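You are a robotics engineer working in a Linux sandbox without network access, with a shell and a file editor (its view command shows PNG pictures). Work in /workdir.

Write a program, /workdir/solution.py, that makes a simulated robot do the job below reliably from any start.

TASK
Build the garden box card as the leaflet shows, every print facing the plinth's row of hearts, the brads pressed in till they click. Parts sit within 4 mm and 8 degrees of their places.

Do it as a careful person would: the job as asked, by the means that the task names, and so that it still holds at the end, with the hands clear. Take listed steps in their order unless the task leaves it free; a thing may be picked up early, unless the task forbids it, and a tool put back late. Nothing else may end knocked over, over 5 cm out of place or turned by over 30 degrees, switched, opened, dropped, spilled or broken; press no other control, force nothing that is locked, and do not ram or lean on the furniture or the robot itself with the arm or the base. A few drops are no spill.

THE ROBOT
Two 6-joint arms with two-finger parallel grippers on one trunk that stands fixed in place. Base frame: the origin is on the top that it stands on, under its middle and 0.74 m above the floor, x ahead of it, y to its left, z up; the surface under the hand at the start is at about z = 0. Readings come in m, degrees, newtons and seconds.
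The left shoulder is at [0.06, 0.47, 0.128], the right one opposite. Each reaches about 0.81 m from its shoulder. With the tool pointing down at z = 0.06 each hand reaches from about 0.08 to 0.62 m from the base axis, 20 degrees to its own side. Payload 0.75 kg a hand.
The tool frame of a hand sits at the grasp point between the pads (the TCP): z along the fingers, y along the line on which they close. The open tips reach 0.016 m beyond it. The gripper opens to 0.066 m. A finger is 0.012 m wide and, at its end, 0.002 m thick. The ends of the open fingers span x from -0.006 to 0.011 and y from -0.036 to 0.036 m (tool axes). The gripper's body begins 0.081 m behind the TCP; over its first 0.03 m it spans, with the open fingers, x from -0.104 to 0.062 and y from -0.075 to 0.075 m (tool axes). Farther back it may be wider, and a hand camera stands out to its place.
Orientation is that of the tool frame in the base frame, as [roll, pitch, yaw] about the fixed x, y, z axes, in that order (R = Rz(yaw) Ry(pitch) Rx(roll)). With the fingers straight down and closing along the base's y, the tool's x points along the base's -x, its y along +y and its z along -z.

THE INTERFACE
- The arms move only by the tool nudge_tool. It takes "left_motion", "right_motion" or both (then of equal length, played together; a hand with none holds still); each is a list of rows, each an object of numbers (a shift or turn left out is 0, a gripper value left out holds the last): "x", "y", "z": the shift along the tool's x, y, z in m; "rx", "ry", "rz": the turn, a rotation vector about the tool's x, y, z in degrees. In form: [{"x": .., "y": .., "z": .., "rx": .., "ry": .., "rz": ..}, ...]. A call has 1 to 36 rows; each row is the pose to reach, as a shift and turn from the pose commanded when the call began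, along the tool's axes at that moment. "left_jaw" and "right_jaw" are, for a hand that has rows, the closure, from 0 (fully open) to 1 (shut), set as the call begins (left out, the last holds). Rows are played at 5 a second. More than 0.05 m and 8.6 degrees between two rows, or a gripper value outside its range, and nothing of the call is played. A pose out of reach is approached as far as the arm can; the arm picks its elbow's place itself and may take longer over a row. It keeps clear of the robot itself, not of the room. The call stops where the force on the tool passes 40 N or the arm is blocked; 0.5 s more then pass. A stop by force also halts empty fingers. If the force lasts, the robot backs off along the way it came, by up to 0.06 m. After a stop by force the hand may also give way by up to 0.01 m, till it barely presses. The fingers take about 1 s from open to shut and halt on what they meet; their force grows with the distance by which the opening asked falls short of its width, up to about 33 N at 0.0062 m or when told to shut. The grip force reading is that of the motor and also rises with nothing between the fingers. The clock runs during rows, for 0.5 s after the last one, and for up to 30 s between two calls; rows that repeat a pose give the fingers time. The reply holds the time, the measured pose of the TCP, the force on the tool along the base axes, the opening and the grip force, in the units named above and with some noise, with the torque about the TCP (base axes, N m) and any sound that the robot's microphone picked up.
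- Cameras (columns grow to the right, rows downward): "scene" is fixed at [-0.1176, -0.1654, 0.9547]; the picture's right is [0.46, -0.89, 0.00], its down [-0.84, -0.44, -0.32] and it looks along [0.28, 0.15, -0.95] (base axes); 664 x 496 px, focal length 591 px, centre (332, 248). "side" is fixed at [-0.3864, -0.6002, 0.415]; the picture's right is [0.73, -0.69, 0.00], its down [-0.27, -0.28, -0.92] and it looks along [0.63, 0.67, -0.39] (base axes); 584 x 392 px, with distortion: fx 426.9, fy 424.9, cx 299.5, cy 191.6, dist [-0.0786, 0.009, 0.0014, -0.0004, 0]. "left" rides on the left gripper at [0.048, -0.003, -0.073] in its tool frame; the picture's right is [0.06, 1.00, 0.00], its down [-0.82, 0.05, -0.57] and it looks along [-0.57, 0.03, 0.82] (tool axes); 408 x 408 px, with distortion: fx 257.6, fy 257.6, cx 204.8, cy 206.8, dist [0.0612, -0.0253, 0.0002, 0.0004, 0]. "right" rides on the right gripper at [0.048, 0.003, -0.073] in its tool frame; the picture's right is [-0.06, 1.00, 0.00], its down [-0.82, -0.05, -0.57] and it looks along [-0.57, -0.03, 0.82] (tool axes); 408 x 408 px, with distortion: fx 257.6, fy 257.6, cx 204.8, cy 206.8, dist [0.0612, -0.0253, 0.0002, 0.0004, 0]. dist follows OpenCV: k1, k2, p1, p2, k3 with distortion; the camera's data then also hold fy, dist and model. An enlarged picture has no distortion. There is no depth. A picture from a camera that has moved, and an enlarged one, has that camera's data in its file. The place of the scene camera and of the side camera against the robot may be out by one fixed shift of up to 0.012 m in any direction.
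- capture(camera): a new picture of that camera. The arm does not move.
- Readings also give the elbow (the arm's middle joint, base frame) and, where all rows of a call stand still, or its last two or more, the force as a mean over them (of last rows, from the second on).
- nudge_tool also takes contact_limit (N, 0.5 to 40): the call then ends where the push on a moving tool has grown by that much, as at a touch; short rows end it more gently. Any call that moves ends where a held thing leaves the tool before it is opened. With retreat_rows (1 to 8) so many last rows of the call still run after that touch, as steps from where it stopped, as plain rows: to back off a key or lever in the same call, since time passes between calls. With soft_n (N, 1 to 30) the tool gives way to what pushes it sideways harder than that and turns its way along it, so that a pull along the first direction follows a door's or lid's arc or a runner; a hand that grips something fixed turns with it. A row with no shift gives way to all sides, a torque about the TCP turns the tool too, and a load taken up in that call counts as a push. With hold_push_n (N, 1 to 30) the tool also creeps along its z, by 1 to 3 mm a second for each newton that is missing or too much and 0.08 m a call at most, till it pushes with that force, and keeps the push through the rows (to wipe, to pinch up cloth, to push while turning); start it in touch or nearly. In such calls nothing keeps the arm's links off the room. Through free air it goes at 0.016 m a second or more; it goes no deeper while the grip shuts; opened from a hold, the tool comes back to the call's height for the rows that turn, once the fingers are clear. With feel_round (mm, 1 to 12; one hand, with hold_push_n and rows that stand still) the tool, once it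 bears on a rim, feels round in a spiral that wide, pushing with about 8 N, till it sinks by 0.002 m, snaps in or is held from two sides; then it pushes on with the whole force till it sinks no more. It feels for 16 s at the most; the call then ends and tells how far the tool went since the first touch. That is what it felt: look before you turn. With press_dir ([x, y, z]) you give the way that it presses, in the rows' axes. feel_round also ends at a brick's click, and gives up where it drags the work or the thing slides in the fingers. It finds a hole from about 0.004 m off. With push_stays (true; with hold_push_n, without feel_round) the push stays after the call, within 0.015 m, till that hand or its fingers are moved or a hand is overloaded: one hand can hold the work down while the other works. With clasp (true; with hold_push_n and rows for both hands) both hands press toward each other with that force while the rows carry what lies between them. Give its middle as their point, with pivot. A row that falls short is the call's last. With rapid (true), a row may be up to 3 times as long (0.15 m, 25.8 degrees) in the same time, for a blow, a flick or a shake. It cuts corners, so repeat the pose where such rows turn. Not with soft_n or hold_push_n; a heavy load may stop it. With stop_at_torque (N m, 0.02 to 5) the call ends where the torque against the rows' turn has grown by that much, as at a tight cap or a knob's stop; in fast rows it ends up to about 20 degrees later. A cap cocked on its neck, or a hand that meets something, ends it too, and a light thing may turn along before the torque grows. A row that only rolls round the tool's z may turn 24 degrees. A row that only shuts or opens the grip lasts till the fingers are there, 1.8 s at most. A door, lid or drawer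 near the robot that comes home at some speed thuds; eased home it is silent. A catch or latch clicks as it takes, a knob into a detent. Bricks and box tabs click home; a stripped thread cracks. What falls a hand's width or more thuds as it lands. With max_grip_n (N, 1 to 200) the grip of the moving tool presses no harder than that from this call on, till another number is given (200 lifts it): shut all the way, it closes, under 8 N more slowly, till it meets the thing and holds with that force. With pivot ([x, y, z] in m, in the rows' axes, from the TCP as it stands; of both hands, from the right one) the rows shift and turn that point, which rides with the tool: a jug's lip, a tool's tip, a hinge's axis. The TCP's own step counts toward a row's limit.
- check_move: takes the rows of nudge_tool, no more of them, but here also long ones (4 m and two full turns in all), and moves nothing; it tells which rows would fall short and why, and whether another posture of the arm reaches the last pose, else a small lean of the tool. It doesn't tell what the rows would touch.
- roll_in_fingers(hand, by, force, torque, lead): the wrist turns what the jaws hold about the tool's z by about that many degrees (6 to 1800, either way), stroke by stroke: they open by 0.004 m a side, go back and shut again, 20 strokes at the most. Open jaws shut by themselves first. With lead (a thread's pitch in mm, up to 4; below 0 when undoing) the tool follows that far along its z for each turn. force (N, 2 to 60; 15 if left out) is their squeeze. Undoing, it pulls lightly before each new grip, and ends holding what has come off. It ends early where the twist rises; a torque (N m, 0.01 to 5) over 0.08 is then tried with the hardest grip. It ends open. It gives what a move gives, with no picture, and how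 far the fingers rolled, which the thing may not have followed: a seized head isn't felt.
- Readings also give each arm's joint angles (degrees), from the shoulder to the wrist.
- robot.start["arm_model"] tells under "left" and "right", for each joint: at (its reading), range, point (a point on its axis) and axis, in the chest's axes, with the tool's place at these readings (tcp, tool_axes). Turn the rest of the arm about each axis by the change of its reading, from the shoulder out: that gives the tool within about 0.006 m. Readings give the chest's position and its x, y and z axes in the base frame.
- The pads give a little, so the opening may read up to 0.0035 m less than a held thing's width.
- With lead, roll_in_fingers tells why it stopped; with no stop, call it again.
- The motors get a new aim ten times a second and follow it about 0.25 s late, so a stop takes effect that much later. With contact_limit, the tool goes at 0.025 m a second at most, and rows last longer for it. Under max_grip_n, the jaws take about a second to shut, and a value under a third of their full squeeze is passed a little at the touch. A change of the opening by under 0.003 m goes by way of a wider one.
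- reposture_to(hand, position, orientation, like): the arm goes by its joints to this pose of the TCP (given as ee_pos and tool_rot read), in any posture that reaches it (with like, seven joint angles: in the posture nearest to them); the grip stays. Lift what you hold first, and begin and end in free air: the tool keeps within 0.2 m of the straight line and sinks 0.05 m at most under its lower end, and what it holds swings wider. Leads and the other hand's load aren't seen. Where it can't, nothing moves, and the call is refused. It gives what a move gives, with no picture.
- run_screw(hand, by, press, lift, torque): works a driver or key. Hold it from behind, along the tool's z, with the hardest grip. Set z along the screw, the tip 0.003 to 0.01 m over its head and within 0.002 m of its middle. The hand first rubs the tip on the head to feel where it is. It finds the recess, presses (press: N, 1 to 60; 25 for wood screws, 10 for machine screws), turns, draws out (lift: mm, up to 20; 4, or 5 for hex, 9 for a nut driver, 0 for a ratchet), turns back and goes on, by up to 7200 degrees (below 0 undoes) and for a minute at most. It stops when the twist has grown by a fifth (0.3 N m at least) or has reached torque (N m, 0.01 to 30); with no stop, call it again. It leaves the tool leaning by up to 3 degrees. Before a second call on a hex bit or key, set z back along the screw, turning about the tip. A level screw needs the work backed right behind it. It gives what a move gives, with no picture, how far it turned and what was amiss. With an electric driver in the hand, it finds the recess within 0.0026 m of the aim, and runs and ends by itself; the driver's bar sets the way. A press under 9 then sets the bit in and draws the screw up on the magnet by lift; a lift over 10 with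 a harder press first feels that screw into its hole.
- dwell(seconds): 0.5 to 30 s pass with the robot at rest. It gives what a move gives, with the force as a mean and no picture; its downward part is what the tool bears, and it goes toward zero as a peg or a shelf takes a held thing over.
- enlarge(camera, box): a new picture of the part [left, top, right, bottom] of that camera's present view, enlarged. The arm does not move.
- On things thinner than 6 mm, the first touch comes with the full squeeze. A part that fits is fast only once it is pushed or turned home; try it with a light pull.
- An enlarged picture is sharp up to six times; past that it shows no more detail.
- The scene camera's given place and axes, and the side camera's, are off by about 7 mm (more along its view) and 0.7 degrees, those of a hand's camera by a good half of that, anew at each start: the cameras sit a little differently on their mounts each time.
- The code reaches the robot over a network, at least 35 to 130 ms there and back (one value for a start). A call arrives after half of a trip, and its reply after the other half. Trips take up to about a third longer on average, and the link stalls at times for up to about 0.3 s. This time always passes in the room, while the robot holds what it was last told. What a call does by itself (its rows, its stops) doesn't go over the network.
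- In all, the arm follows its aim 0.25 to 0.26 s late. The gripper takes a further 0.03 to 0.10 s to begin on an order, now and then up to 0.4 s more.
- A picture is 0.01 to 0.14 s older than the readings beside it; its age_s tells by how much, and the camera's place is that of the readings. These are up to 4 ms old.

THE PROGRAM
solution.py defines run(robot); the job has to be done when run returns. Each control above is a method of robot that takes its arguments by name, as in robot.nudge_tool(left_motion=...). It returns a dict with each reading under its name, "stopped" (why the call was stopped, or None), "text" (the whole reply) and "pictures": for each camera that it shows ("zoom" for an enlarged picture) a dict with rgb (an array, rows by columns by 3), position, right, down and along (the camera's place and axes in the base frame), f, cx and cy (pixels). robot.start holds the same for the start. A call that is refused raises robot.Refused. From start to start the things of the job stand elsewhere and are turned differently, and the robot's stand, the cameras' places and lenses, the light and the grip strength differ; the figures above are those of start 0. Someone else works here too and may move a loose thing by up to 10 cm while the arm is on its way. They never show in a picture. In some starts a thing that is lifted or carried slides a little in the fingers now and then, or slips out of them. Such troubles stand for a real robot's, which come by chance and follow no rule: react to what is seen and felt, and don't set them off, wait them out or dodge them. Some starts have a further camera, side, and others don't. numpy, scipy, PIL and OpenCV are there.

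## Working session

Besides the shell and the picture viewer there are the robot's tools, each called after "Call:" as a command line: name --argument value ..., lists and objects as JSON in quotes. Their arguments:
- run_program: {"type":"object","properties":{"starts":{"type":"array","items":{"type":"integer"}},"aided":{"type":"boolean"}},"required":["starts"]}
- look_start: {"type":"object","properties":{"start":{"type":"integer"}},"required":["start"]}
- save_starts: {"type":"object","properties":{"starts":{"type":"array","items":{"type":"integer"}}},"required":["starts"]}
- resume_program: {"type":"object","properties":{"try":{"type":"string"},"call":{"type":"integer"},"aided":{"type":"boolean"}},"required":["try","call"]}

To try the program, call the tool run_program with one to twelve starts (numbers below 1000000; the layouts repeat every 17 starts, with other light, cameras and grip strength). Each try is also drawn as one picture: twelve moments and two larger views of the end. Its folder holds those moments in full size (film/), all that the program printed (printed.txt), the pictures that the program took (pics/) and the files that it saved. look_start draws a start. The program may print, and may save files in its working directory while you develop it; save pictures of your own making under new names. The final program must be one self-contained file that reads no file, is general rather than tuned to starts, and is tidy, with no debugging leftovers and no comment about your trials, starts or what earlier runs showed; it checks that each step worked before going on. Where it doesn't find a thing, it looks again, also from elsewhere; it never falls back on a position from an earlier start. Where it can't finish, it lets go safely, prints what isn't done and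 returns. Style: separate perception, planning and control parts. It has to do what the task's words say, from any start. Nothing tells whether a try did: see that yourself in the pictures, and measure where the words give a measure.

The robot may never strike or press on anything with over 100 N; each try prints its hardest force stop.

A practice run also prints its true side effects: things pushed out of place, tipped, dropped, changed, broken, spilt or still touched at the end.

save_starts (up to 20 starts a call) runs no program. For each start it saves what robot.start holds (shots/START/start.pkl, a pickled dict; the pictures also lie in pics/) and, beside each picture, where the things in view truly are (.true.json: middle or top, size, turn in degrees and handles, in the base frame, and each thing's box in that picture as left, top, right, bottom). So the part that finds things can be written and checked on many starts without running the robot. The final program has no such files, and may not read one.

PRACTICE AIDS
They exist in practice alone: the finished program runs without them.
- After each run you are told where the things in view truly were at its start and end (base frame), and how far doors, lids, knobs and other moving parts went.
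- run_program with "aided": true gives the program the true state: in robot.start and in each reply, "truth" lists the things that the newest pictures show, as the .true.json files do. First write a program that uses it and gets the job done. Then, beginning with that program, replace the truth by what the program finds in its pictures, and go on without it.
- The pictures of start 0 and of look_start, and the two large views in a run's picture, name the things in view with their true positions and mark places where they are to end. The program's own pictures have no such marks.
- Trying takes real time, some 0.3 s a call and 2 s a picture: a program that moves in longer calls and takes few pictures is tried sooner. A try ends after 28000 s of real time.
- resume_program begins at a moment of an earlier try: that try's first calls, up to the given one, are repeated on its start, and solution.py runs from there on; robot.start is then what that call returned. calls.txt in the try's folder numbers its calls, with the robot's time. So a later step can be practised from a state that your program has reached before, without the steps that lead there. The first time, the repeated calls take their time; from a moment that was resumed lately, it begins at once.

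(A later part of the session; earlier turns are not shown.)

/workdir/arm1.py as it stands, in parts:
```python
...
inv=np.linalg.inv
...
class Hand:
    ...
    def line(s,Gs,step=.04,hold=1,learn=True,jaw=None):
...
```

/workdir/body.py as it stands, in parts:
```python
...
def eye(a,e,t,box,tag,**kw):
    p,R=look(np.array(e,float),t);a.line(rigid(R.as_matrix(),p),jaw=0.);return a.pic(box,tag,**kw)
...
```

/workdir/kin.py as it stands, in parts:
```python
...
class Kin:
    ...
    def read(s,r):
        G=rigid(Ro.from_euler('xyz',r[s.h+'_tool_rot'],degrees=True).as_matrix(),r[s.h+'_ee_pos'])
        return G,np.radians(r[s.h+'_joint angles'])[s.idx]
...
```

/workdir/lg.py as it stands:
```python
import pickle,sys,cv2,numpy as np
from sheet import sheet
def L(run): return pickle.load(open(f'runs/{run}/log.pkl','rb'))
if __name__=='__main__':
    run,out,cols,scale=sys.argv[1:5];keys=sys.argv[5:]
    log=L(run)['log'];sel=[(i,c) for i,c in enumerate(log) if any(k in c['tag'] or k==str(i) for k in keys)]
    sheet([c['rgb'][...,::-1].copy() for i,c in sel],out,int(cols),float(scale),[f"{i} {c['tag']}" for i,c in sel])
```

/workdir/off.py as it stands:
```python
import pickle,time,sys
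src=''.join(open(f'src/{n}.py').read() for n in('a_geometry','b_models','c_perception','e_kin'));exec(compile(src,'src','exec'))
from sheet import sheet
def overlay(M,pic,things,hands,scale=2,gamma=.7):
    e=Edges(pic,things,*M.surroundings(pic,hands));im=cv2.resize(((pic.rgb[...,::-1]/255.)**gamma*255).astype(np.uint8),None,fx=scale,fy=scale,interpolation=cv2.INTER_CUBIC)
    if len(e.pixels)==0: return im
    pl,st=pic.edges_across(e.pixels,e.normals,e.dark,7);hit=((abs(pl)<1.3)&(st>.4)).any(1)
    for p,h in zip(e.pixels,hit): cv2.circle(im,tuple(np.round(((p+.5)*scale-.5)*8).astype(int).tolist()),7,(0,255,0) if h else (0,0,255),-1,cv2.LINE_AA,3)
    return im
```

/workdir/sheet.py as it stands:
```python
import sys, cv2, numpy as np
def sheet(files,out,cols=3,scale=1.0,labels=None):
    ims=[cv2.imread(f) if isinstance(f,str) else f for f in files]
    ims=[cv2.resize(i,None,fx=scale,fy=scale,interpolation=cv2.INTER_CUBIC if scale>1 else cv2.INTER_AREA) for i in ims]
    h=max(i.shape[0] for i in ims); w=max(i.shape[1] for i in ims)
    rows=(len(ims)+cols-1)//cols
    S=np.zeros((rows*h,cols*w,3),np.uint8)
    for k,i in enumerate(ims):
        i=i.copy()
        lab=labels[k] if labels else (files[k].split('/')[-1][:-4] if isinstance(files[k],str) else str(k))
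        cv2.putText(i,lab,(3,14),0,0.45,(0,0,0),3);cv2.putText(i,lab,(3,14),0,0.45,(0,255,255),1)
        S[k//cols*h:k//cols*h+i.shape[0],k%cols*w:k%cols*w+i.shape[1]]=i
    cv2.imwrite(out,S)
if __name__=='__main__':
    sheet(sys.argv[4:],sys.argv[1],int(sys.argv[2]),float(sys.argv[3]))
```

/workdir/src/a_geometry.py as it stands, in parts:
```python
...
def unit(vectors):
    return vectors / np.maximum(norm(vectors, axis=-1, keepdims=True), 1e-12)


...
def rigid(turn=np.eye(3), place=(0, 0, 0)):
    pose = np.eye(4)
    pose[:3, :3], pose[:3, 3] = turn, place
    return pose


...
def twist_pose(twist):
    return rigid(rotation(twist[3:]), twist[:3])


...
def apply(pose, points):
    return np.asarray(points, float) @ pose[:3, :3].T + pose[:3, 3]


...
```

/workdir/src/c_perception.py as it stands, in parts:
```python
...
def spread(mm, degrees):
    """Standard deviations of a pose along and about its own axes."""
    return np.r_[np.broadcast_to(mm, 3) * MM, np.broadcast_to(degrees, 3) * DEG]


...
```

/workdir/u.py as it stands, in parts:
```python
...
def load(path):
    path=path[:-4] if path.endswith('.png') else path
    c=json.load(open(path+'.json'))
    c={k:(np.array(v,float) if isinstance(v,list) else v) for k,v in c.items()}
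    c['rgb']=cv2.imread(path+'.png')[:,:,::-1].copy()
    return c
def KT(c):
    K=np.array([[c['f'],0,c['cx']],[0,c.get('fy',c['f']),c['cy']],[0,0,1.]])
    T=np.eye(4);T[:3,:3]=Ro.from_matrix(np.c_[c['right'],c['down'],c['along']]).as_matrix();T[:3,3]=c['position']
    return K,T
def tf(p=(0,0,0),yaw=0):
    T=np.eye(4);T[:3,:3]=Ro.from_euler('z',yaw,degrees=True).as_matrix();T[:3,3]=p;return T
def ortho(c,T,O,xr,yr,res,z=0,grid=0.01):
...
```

View /workdir/v/a.png

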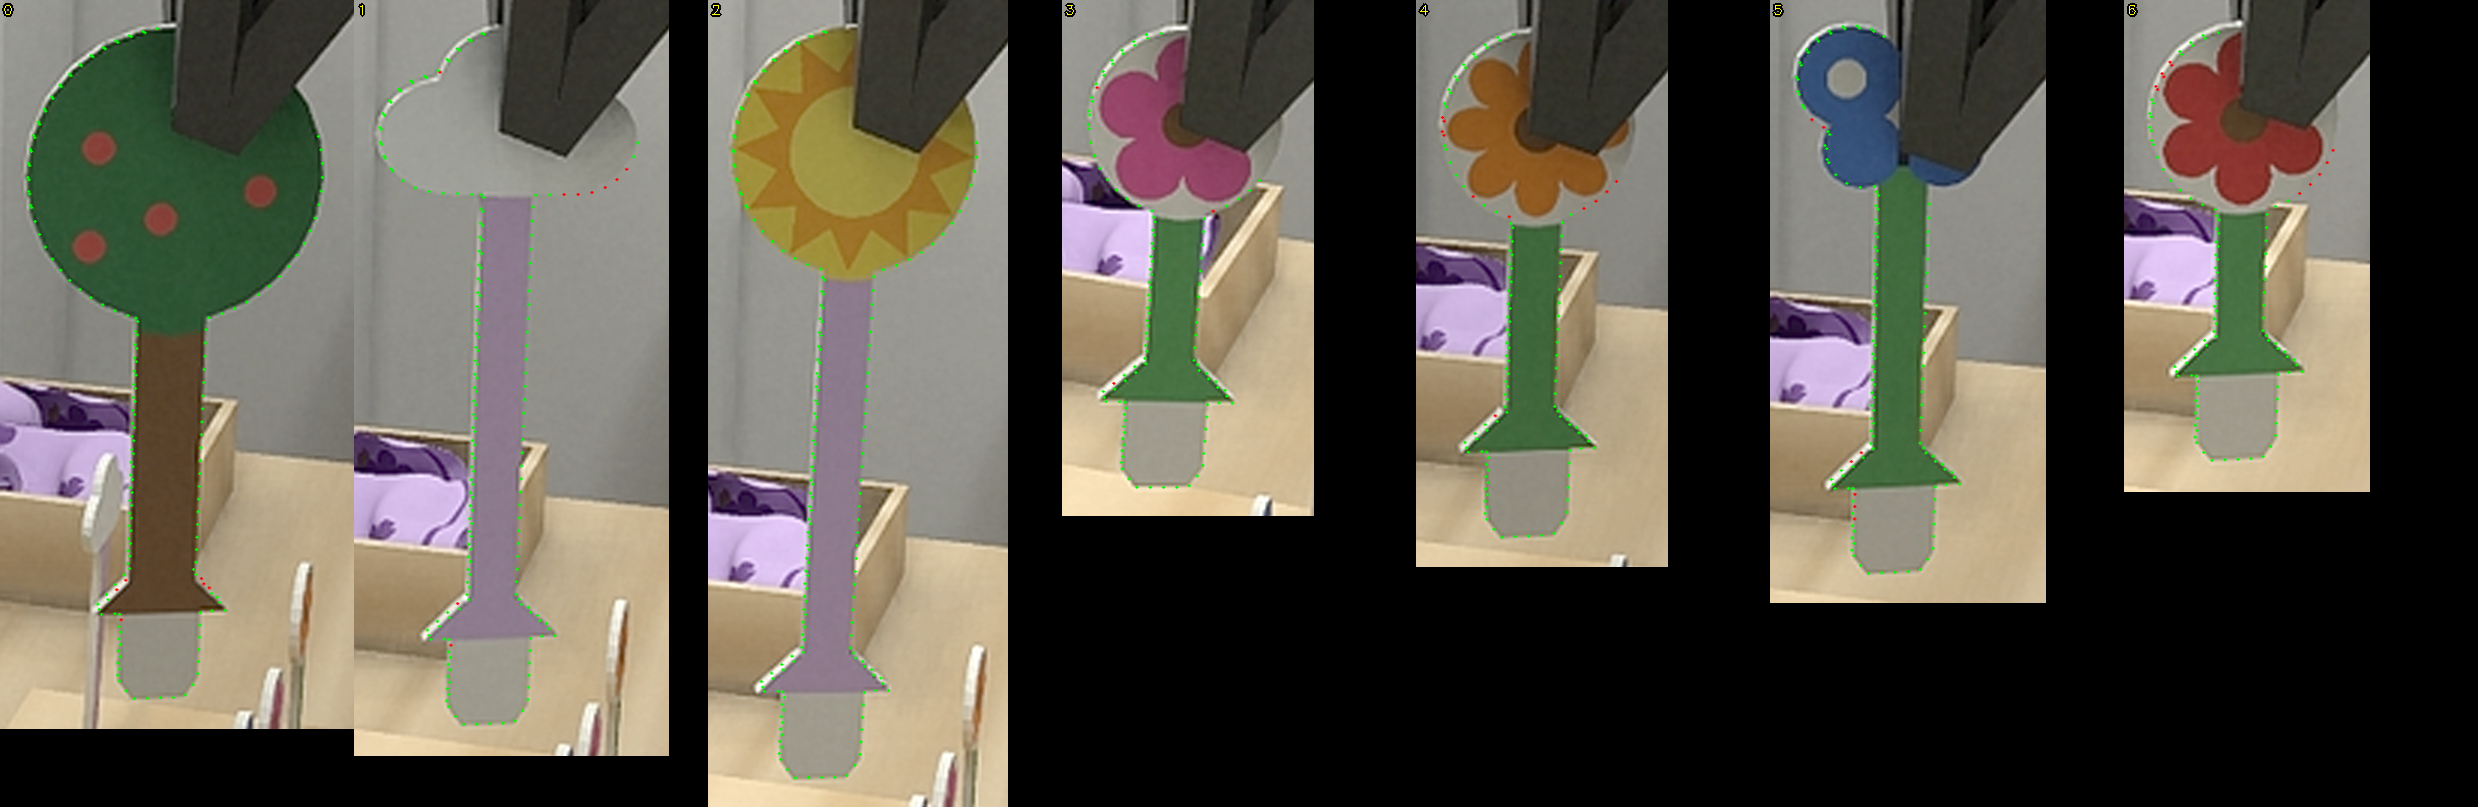

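View /workdir/v/b.png

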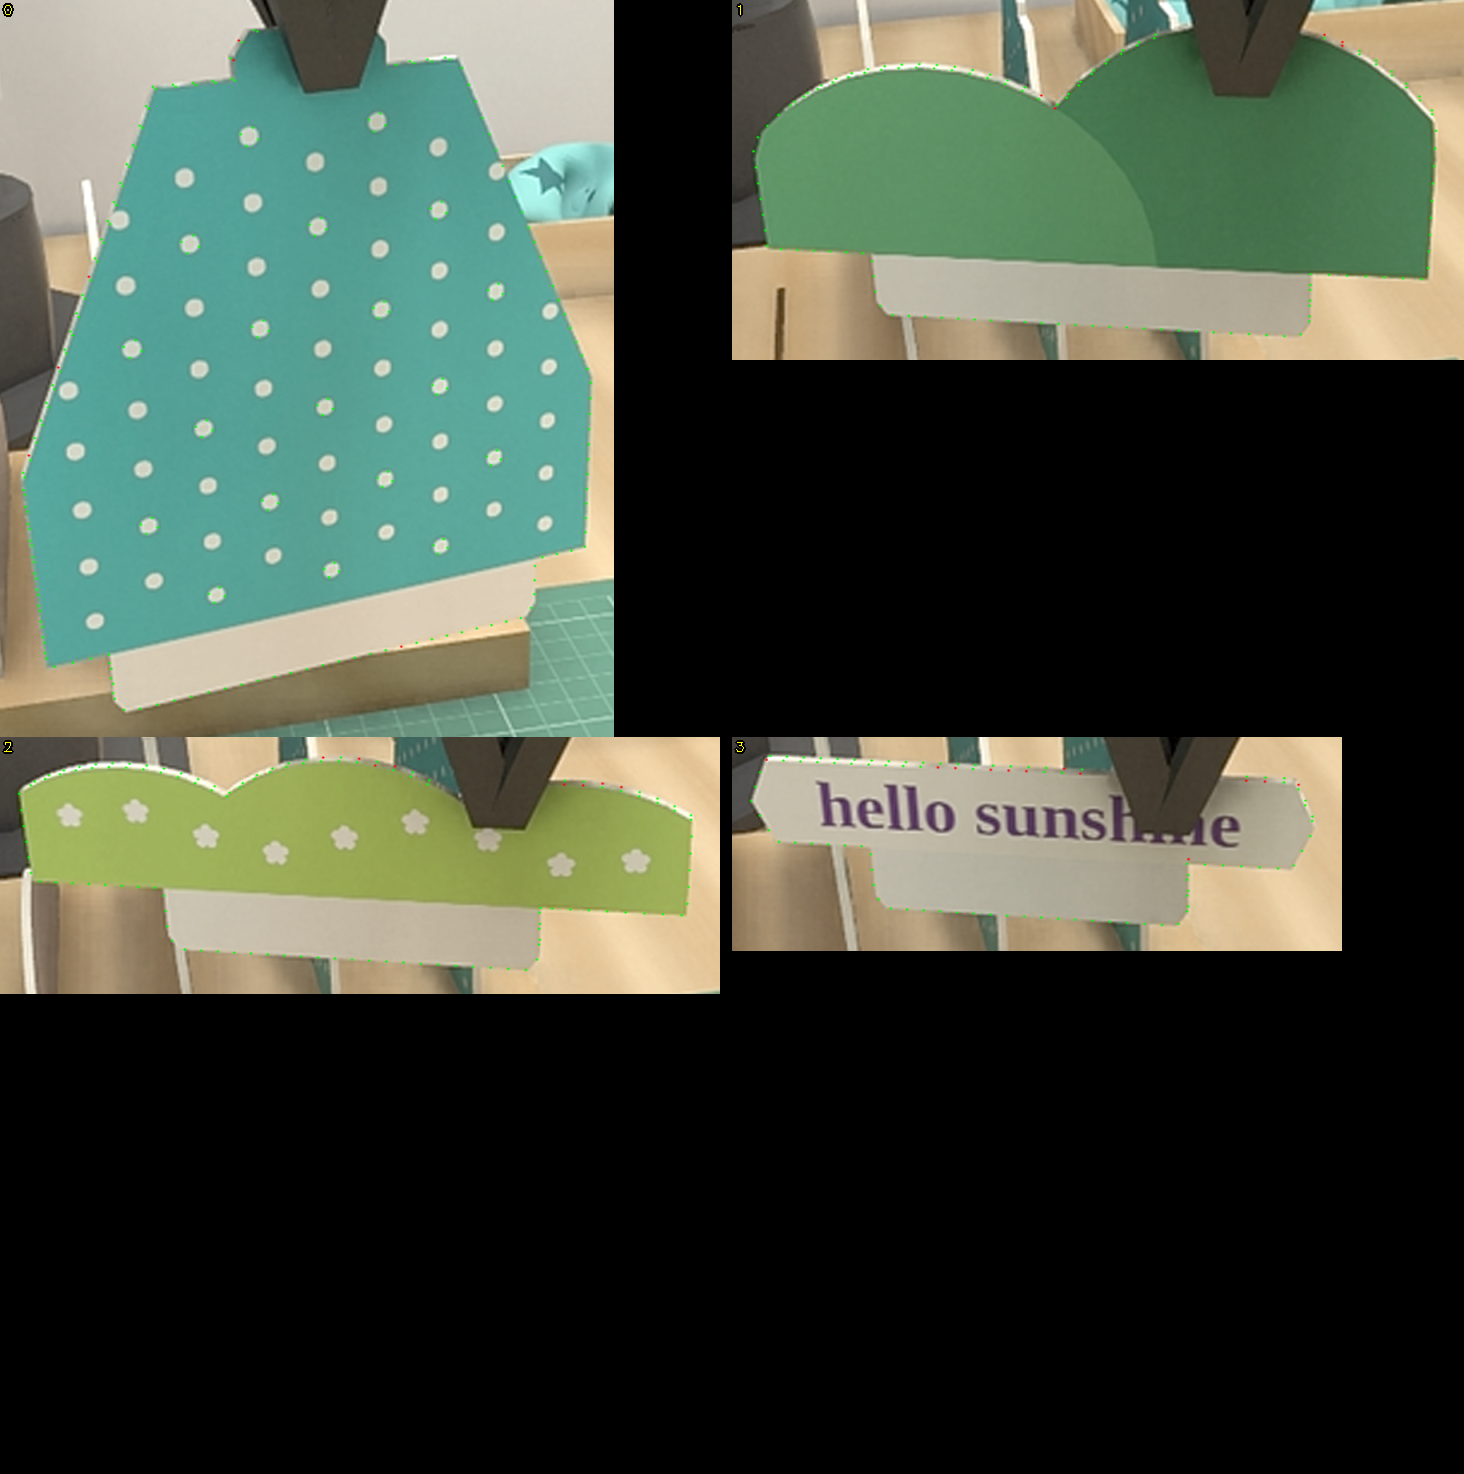

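```bash
cd /workdir && cat > t12.py <<'E'
exec(open('off.py').read())
from scipy.optimize import least_squares
from u import KT
data=[]
def lines(p,gap,sg):
    z,near,far,sn,sf,so,si,yo,yi=p;g=gap/MM/2;b=np.linspace(2,22,9);t=np.linspace(.2,.8,5)
    A=np.c_[near+sn*b,sg*(g+yo+so*b),z-b];Bb=np.c_[near+(far-near)*t,sg*(g+yi)+0*t,z+0*t];C=np.c_[far-sf*b,sg*(g+yi+si*b),z-b]
    return [A*MM,Bb*MM,C*MM]
p0=np.array([18,10.5,0,.3,.44,.53,.09,.5,0])
for s in range(17):
    st=pickle.load(open(f'shots/{s}/start.pkl','rb'))
    for h in('left','right'):
        c=st['pictures'][h];K,T=KT(c);G=rigid(Rotation.from_euler('xyz',st[h+'_tool_rot'],degrees=True).as_matrix(),st[h+'_ee_pos']);X=inv(G)@T
        K2=K.copy();K2[:2,2]-=.5;im=cv2.undistort(c['rgb'],K2,np.array(c['dist']));g=cv2.GaussianBlur(im.astype(np.float32).mean(2),(0,0),.6)
        data.append(dict(X=X,K=K2,g=g,im=im,gap=st[h+'_finger_gap'],h=h,s=s,x=np.zeros(6)))
def prj(d,x,P):
    Q=apply(inv(d['X']@twist_pose(x)),P);return Q[:,:2]/Q[:,2:]*[d['K'][0,0],d['K'][1,1]]+d['K'][:2,2]
def measure(d,p,R):
    out=[]
    for sg in(1,-1):
        for li,L in enumerate(lines(p,d['gap'],sg)):
            uv=prj(d,d['x'],L);t=unit(uv[-1]-uv[0]);n=t[::-1]*(1,-1);ctr=prj(d,d['x'],np.array([[5,sg*39,3]])*MM)[0]
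            if (uv.mean(0)-ctr)@n<0:n=-n
            o=np.arange(-R,R,.25);S=(uv[:,None]+o[:,None]*n).astype(np.float32);pr=cv2.remap(d['g'],S,None,1);sl=gaussian_filter1d(pr,2,axis=1,order=1)/(np.maximum.accumulate(pr,1)+30)**.5
            for i,k in enumerate(sl.argmax(1)):
                if pr[i,min(k+8,len(o)-1)]>pr[i,max(k-8,0)]+25: out.append((sg,li,i,*S[i,k],*n))
    return np.array(out)
def res(d,p,x):
    m=d['m'];U={sg:[prj(d,x,L) for L in lines(p,d['gap'],sg)] for sg in(1,-1)}
    P=np.array([U[int(a)][int(b)][int(c)] for a,b,c in m[:,:3]]);return np.r_[((P-m[:,3:5])*m[:,5:]).sum(1)/.3]
p=p0.copy();sig=spread(2.5,.25)
for R in(22,10,5,3):
    for d in data:
        d['m']=measure(d,p,R);d['x']=least_squares(lambda x:np.r_[np.arcsinh(res(d,p,x)),x/sig],d['x'],x_scale=sig).x
    if R<=10:
        f=lambda v:np.r_[np.concatenate([np.r_[np.arcsinh(res(d,v[:9],v[9+6*i:15+6*i])),v[9+6*i:15+6*i]/sig] for i,d in enumerate(data)]),(v[:9]-p0)/[3,3,3,.1,.1,.1,.1,.5,.01]]
        sp=np.zeros((len(f(np.r_[p,np.zeros(6*34)])),9+6*34));sp[:,:9]=1;k=0
        for i,d in enumerate(data): n=len(d['m'])+6;sp[k:k+n,9+6*i:15+6*i]=1;k+=n
        o=least_squares(f,np.r_[p,np.concatenate([d['x'] for d in data])],jac_sparsity=sp,x_scale=np.r_[[1,1,1,.05,.05,.05,.05,1,.01],np.tile(sig,34)],max_nfev=25);p=o.x[:9]
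        for i,d in enumerate(data): d['x']=o.x[9+6*i:15+6*i]
        print(R,p.round(3),np.median(abs(o.fun))*.3)
Xs=np.array([d['x'] for d in data])/np.r_[[MM]*3,[DEG]*3];print(Xs.mean(0).round(2),Xs.std(0).round(2))
for i,d in enumerate(data):
    if d['s'] in(2,3,9): print(d['s'],d['h'],Xs[i].round(2),d['gap'])
ims=[]
for d in data[:6]:
    im=cv2.resize(((d['im'][...,::-1]/255.)**.6*255).astype(np.uint8),None,fx=3,fy=3,interpolation=2)
    for sg in(1,-1):
        for L in lines(p,d['gap'],sg):
            for u in prj(d,d['x'],L): cv2.circle(im,tuple(((u+.5)*3).astype(int).tolist()),1,(0,255,0),-1)
    ims.append(im[400:750,100:1124])
sheet(ims,'v/a.png',2,.8)
E
python3 t12.py
```

```text
10 [ 1.7583e+01  8.2910e+00 -1.6430e+00  1.9800e-01  2.8000e-01  3.5400e-01
  6.6000e-02  1.9300e-01 -1.0000e-03] 0.12222563530426137
5 [ 1.739e+01  8.010e+00 -1.823e+00  2.070e-01  3.080e-01  4.160e-01
  7.300e-02  1.296e+00 -1.000e-03] 0.09873884293857228
3 [ 1.7356e+01  8.0910e+00 -1.8320e+00  2.0700e-01  3.0900e-01  4.2400e-01
  7.3000e-02  1.1640e+00 -1.0000e-03] 0.07325586197956722
[-0.1  -0.09 -0.05 -0.    0.03  0.01] [1.83 2.7  4.51 0.12 0.12 0.22]
2 left [-1.97  2.8   0.35 -0.1  -0.04 -0.26] 0.066
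2 right [ 0.34  2.11  0.66 -0.21  0.04  0.33] 0.066
3 left [ 1.19  1.41  1.31  0.11  0.23 -0.24] 0.0659
3 right [-1.96 -2.96 -4.58  0.02 -0.25 -0.17] 0.0659
9 left [2.76 0.81 2.15 0.03 0.14 0.05] 0.066
9 right [-1.21 -4.75 -8.6   0.09 -0.11  0.32] 0.066
```

```bash
cd /workdir && cat > t13.py <<'E'
from u import *
from sheet import sheet
ims=[]
for s in range(17):
    st=pickle.load(open(f'shots/{s}/start.pkl','rb'));c=st['pictures']['scene'];K,T=KT(c)
    im=ortho(c,T,tf([0,0,0],-90),(-.42,.48),(-.1,.42),.0019,z=.01,grid=0)
    f=lambda x,y:(int((-y+.42)/.0019),int((.42-x)/.0019))
    cv2.circle(im,f(.185,.045),int(.107/.0019),(255,255,0),1);cv2.line(im,f(.35,.4),f(.35,-.4),(255,0,0),1)
    ims.append(im)
sheet(ims[:16],'v/a.png',4,1)
E
python3 t13.py
```

```text
(no output)
```

View /workdir/v/a.png

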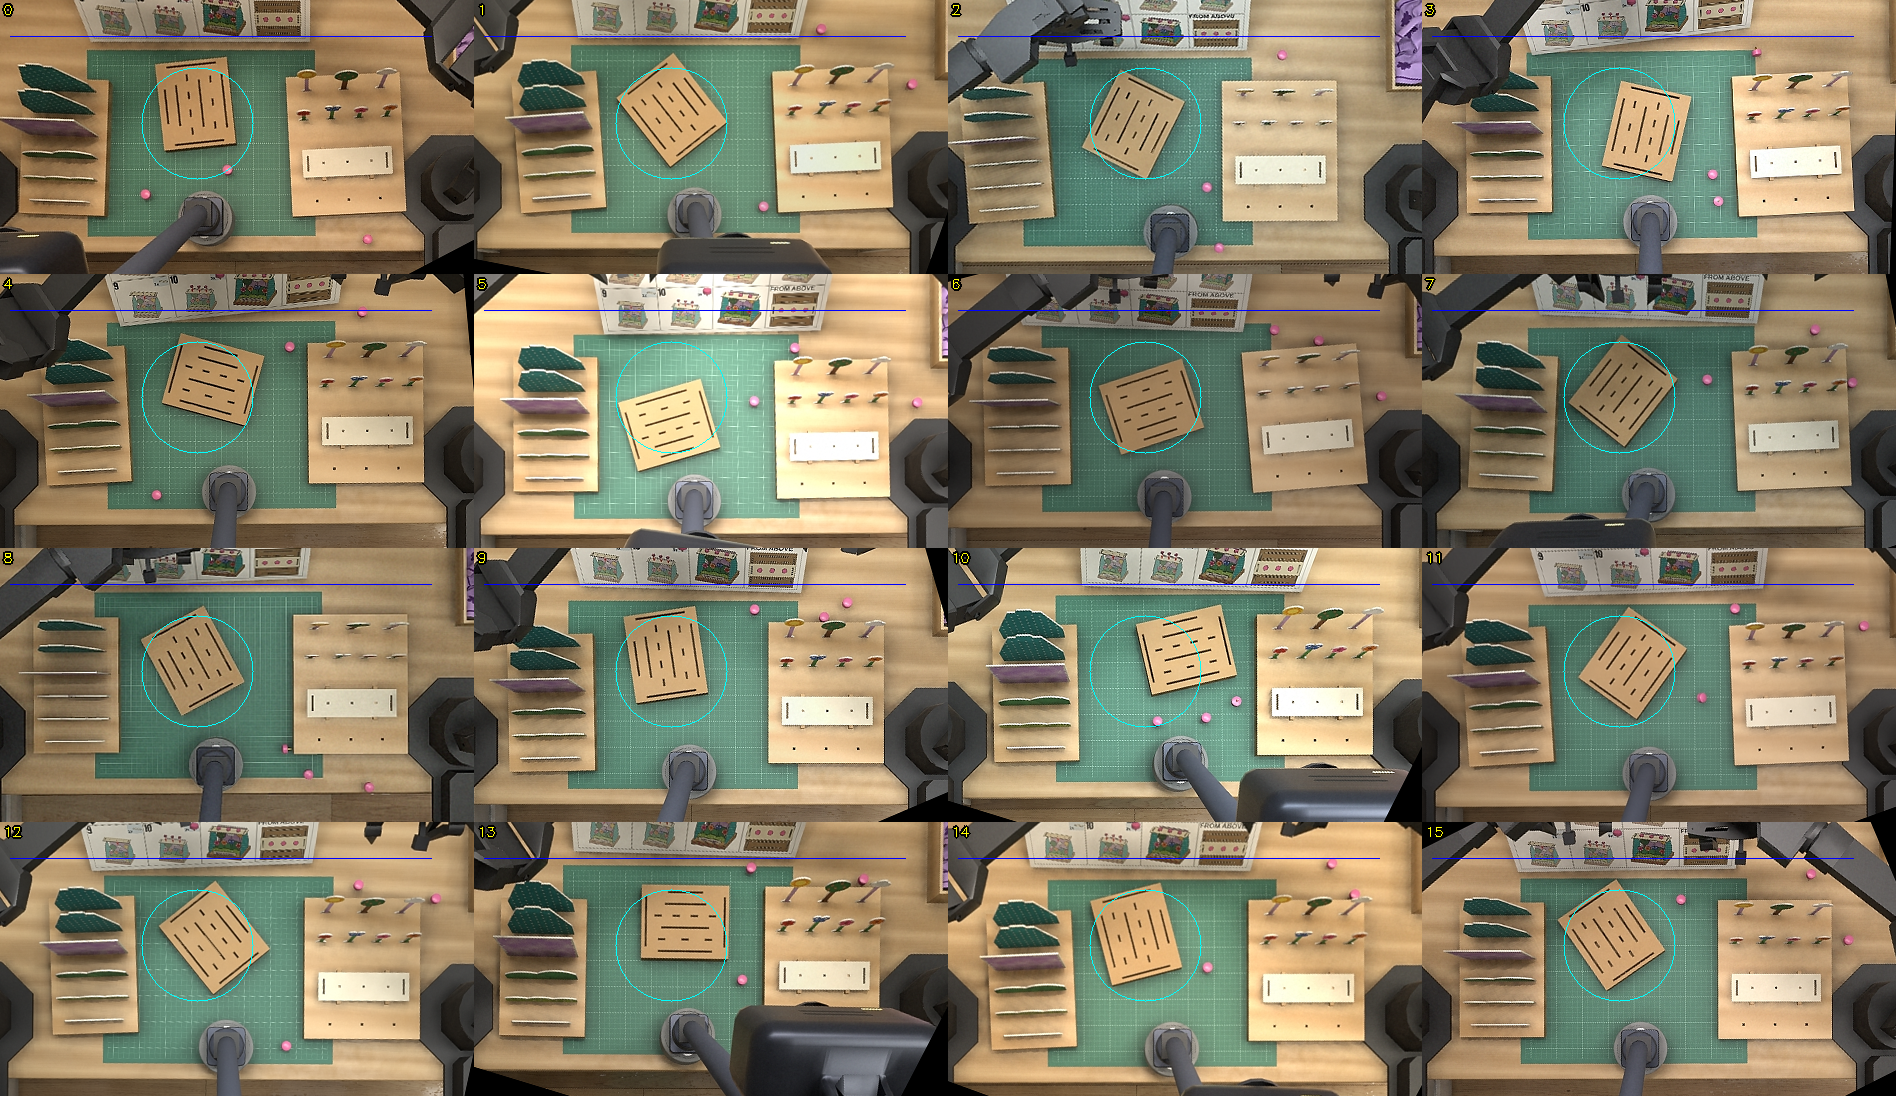

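```bash
cd /workdir && cat > t14.py <<'E'
from u import *
from lg import L
from sheet import sheet
a=pickle.load(open('shots/2/start.pkl','rb'))['pictures']['scene']['rgb'][...,::-1]
b=pickle.load(open('shots/0/start.pkl','rb'))['pictures']['side']['rgb'][...,::-1]
a=cv2.resize(a[:250,150:520],None,fx=2.5,fy=2.5,interpolation=2)
for x in range(0,370,20): cv2.putText(a,str(x+150),(int(x*2.5),10),0,.35,(0,0,255))
for y in range(0,250,20): cv2.putText(a,str(y),(0,int(y*2.5)+4),0,.35,(0,0,255))
sheet([a,cv2.resize(b,None,fx=1.5,fy=1.5,interpolation=2)],'v/a.png',2,1,['',''])
E
python3 t14.py
```

```text
(no output)
```

View /workdir/v/a.png

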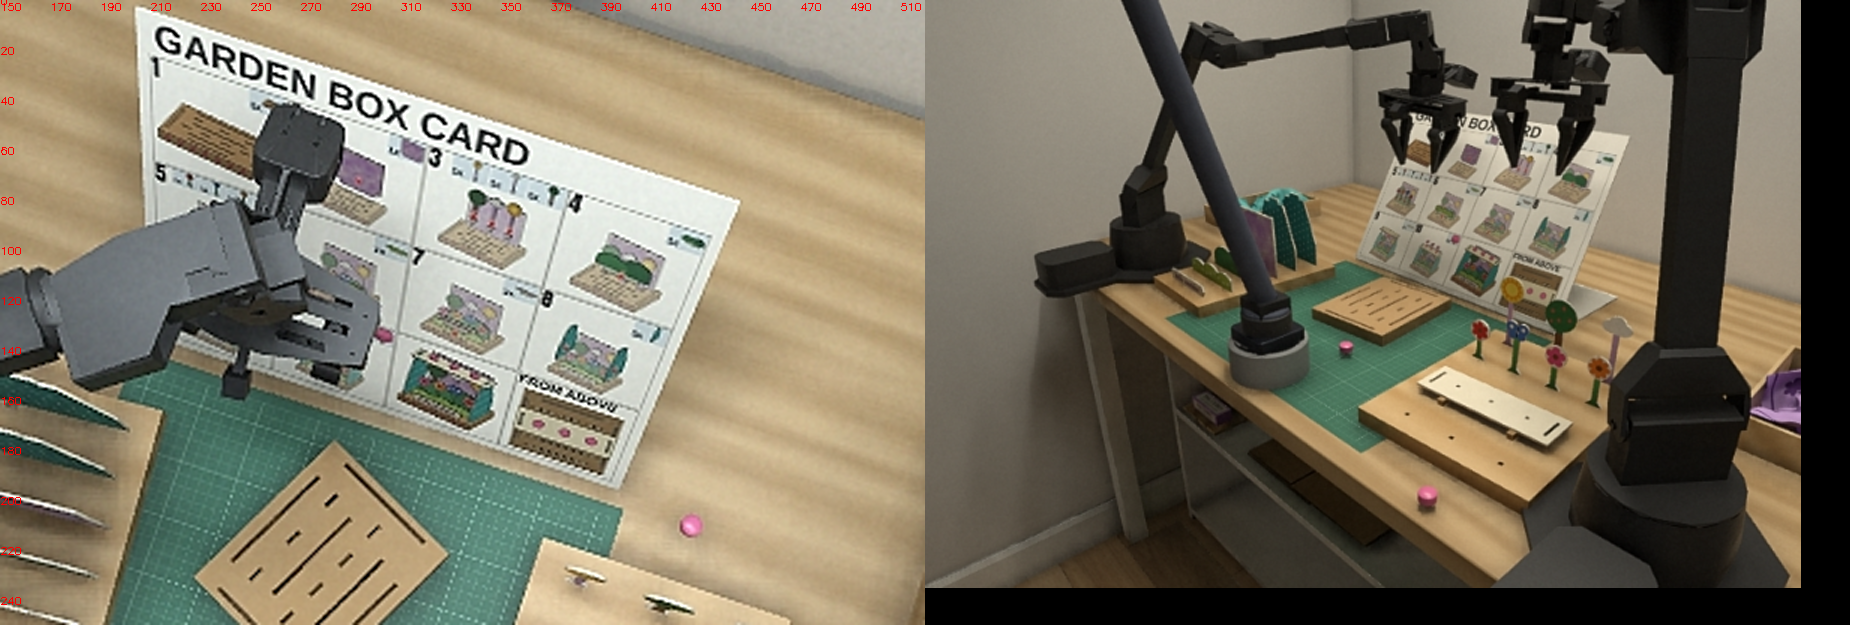

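```bash
cd /workdir && cat > t14.py <<'E'
from u import *
from lg import L
from sheet import sheet
from scipy.optimize import least_squares
c=pickle.load(open('shots/2/start.pkl','rb'))['pictures']['scene'];K,T=KT(c)
def fr(v):
    O=tf([v[0],v[1],0.002],v[2]);R=np.eye(4);R[:3,:3]=Ro.from_euler('x',v[3],degrees=True).as_matrix();return O@R
def pj(v,P):
    Q=np.c_[P,np.zeros(len(P)),np.ones(len(P))]@(np.linalg.inv(T)@fr(v)).T;return Q[:,:2]/Q[:,2:3]*K[0,0]+K[:2,2]
def f(v):
    w,h=v[4:6];u=pj(v,np.array([[-w/2,h],[w/2,h],[w/2,0],[-w/2,h*v[6]],[v[7]*w,0]]))
    return (u-[[204,3],[446,80.5],[397,195],[208,86],[222,134.5]]).ravel()
o=least_squares(f,[.32,.05,-90,60,.4,.3,.4,-.4]);print(o.x.round(3),o.fun.round(1));v=o.x
im=ortho(c,T,fr(v),(-.23,.23),(-.02,.34),.0005,grid=.02);cv2.imwrite('v/a.png',im)
E
python3 t14.py
```

```text
[ 3.3100e-01  6.5000e-02 -8.9898e+01  5.9985e+01  4.2100e-01  2.9800e-01
  4.1200e-01 -4.3800e-01] [ 0.2 -0.8 -0.5  0.7  0.6 -0.8  0.1 -0.  -0.3  1. ]
```

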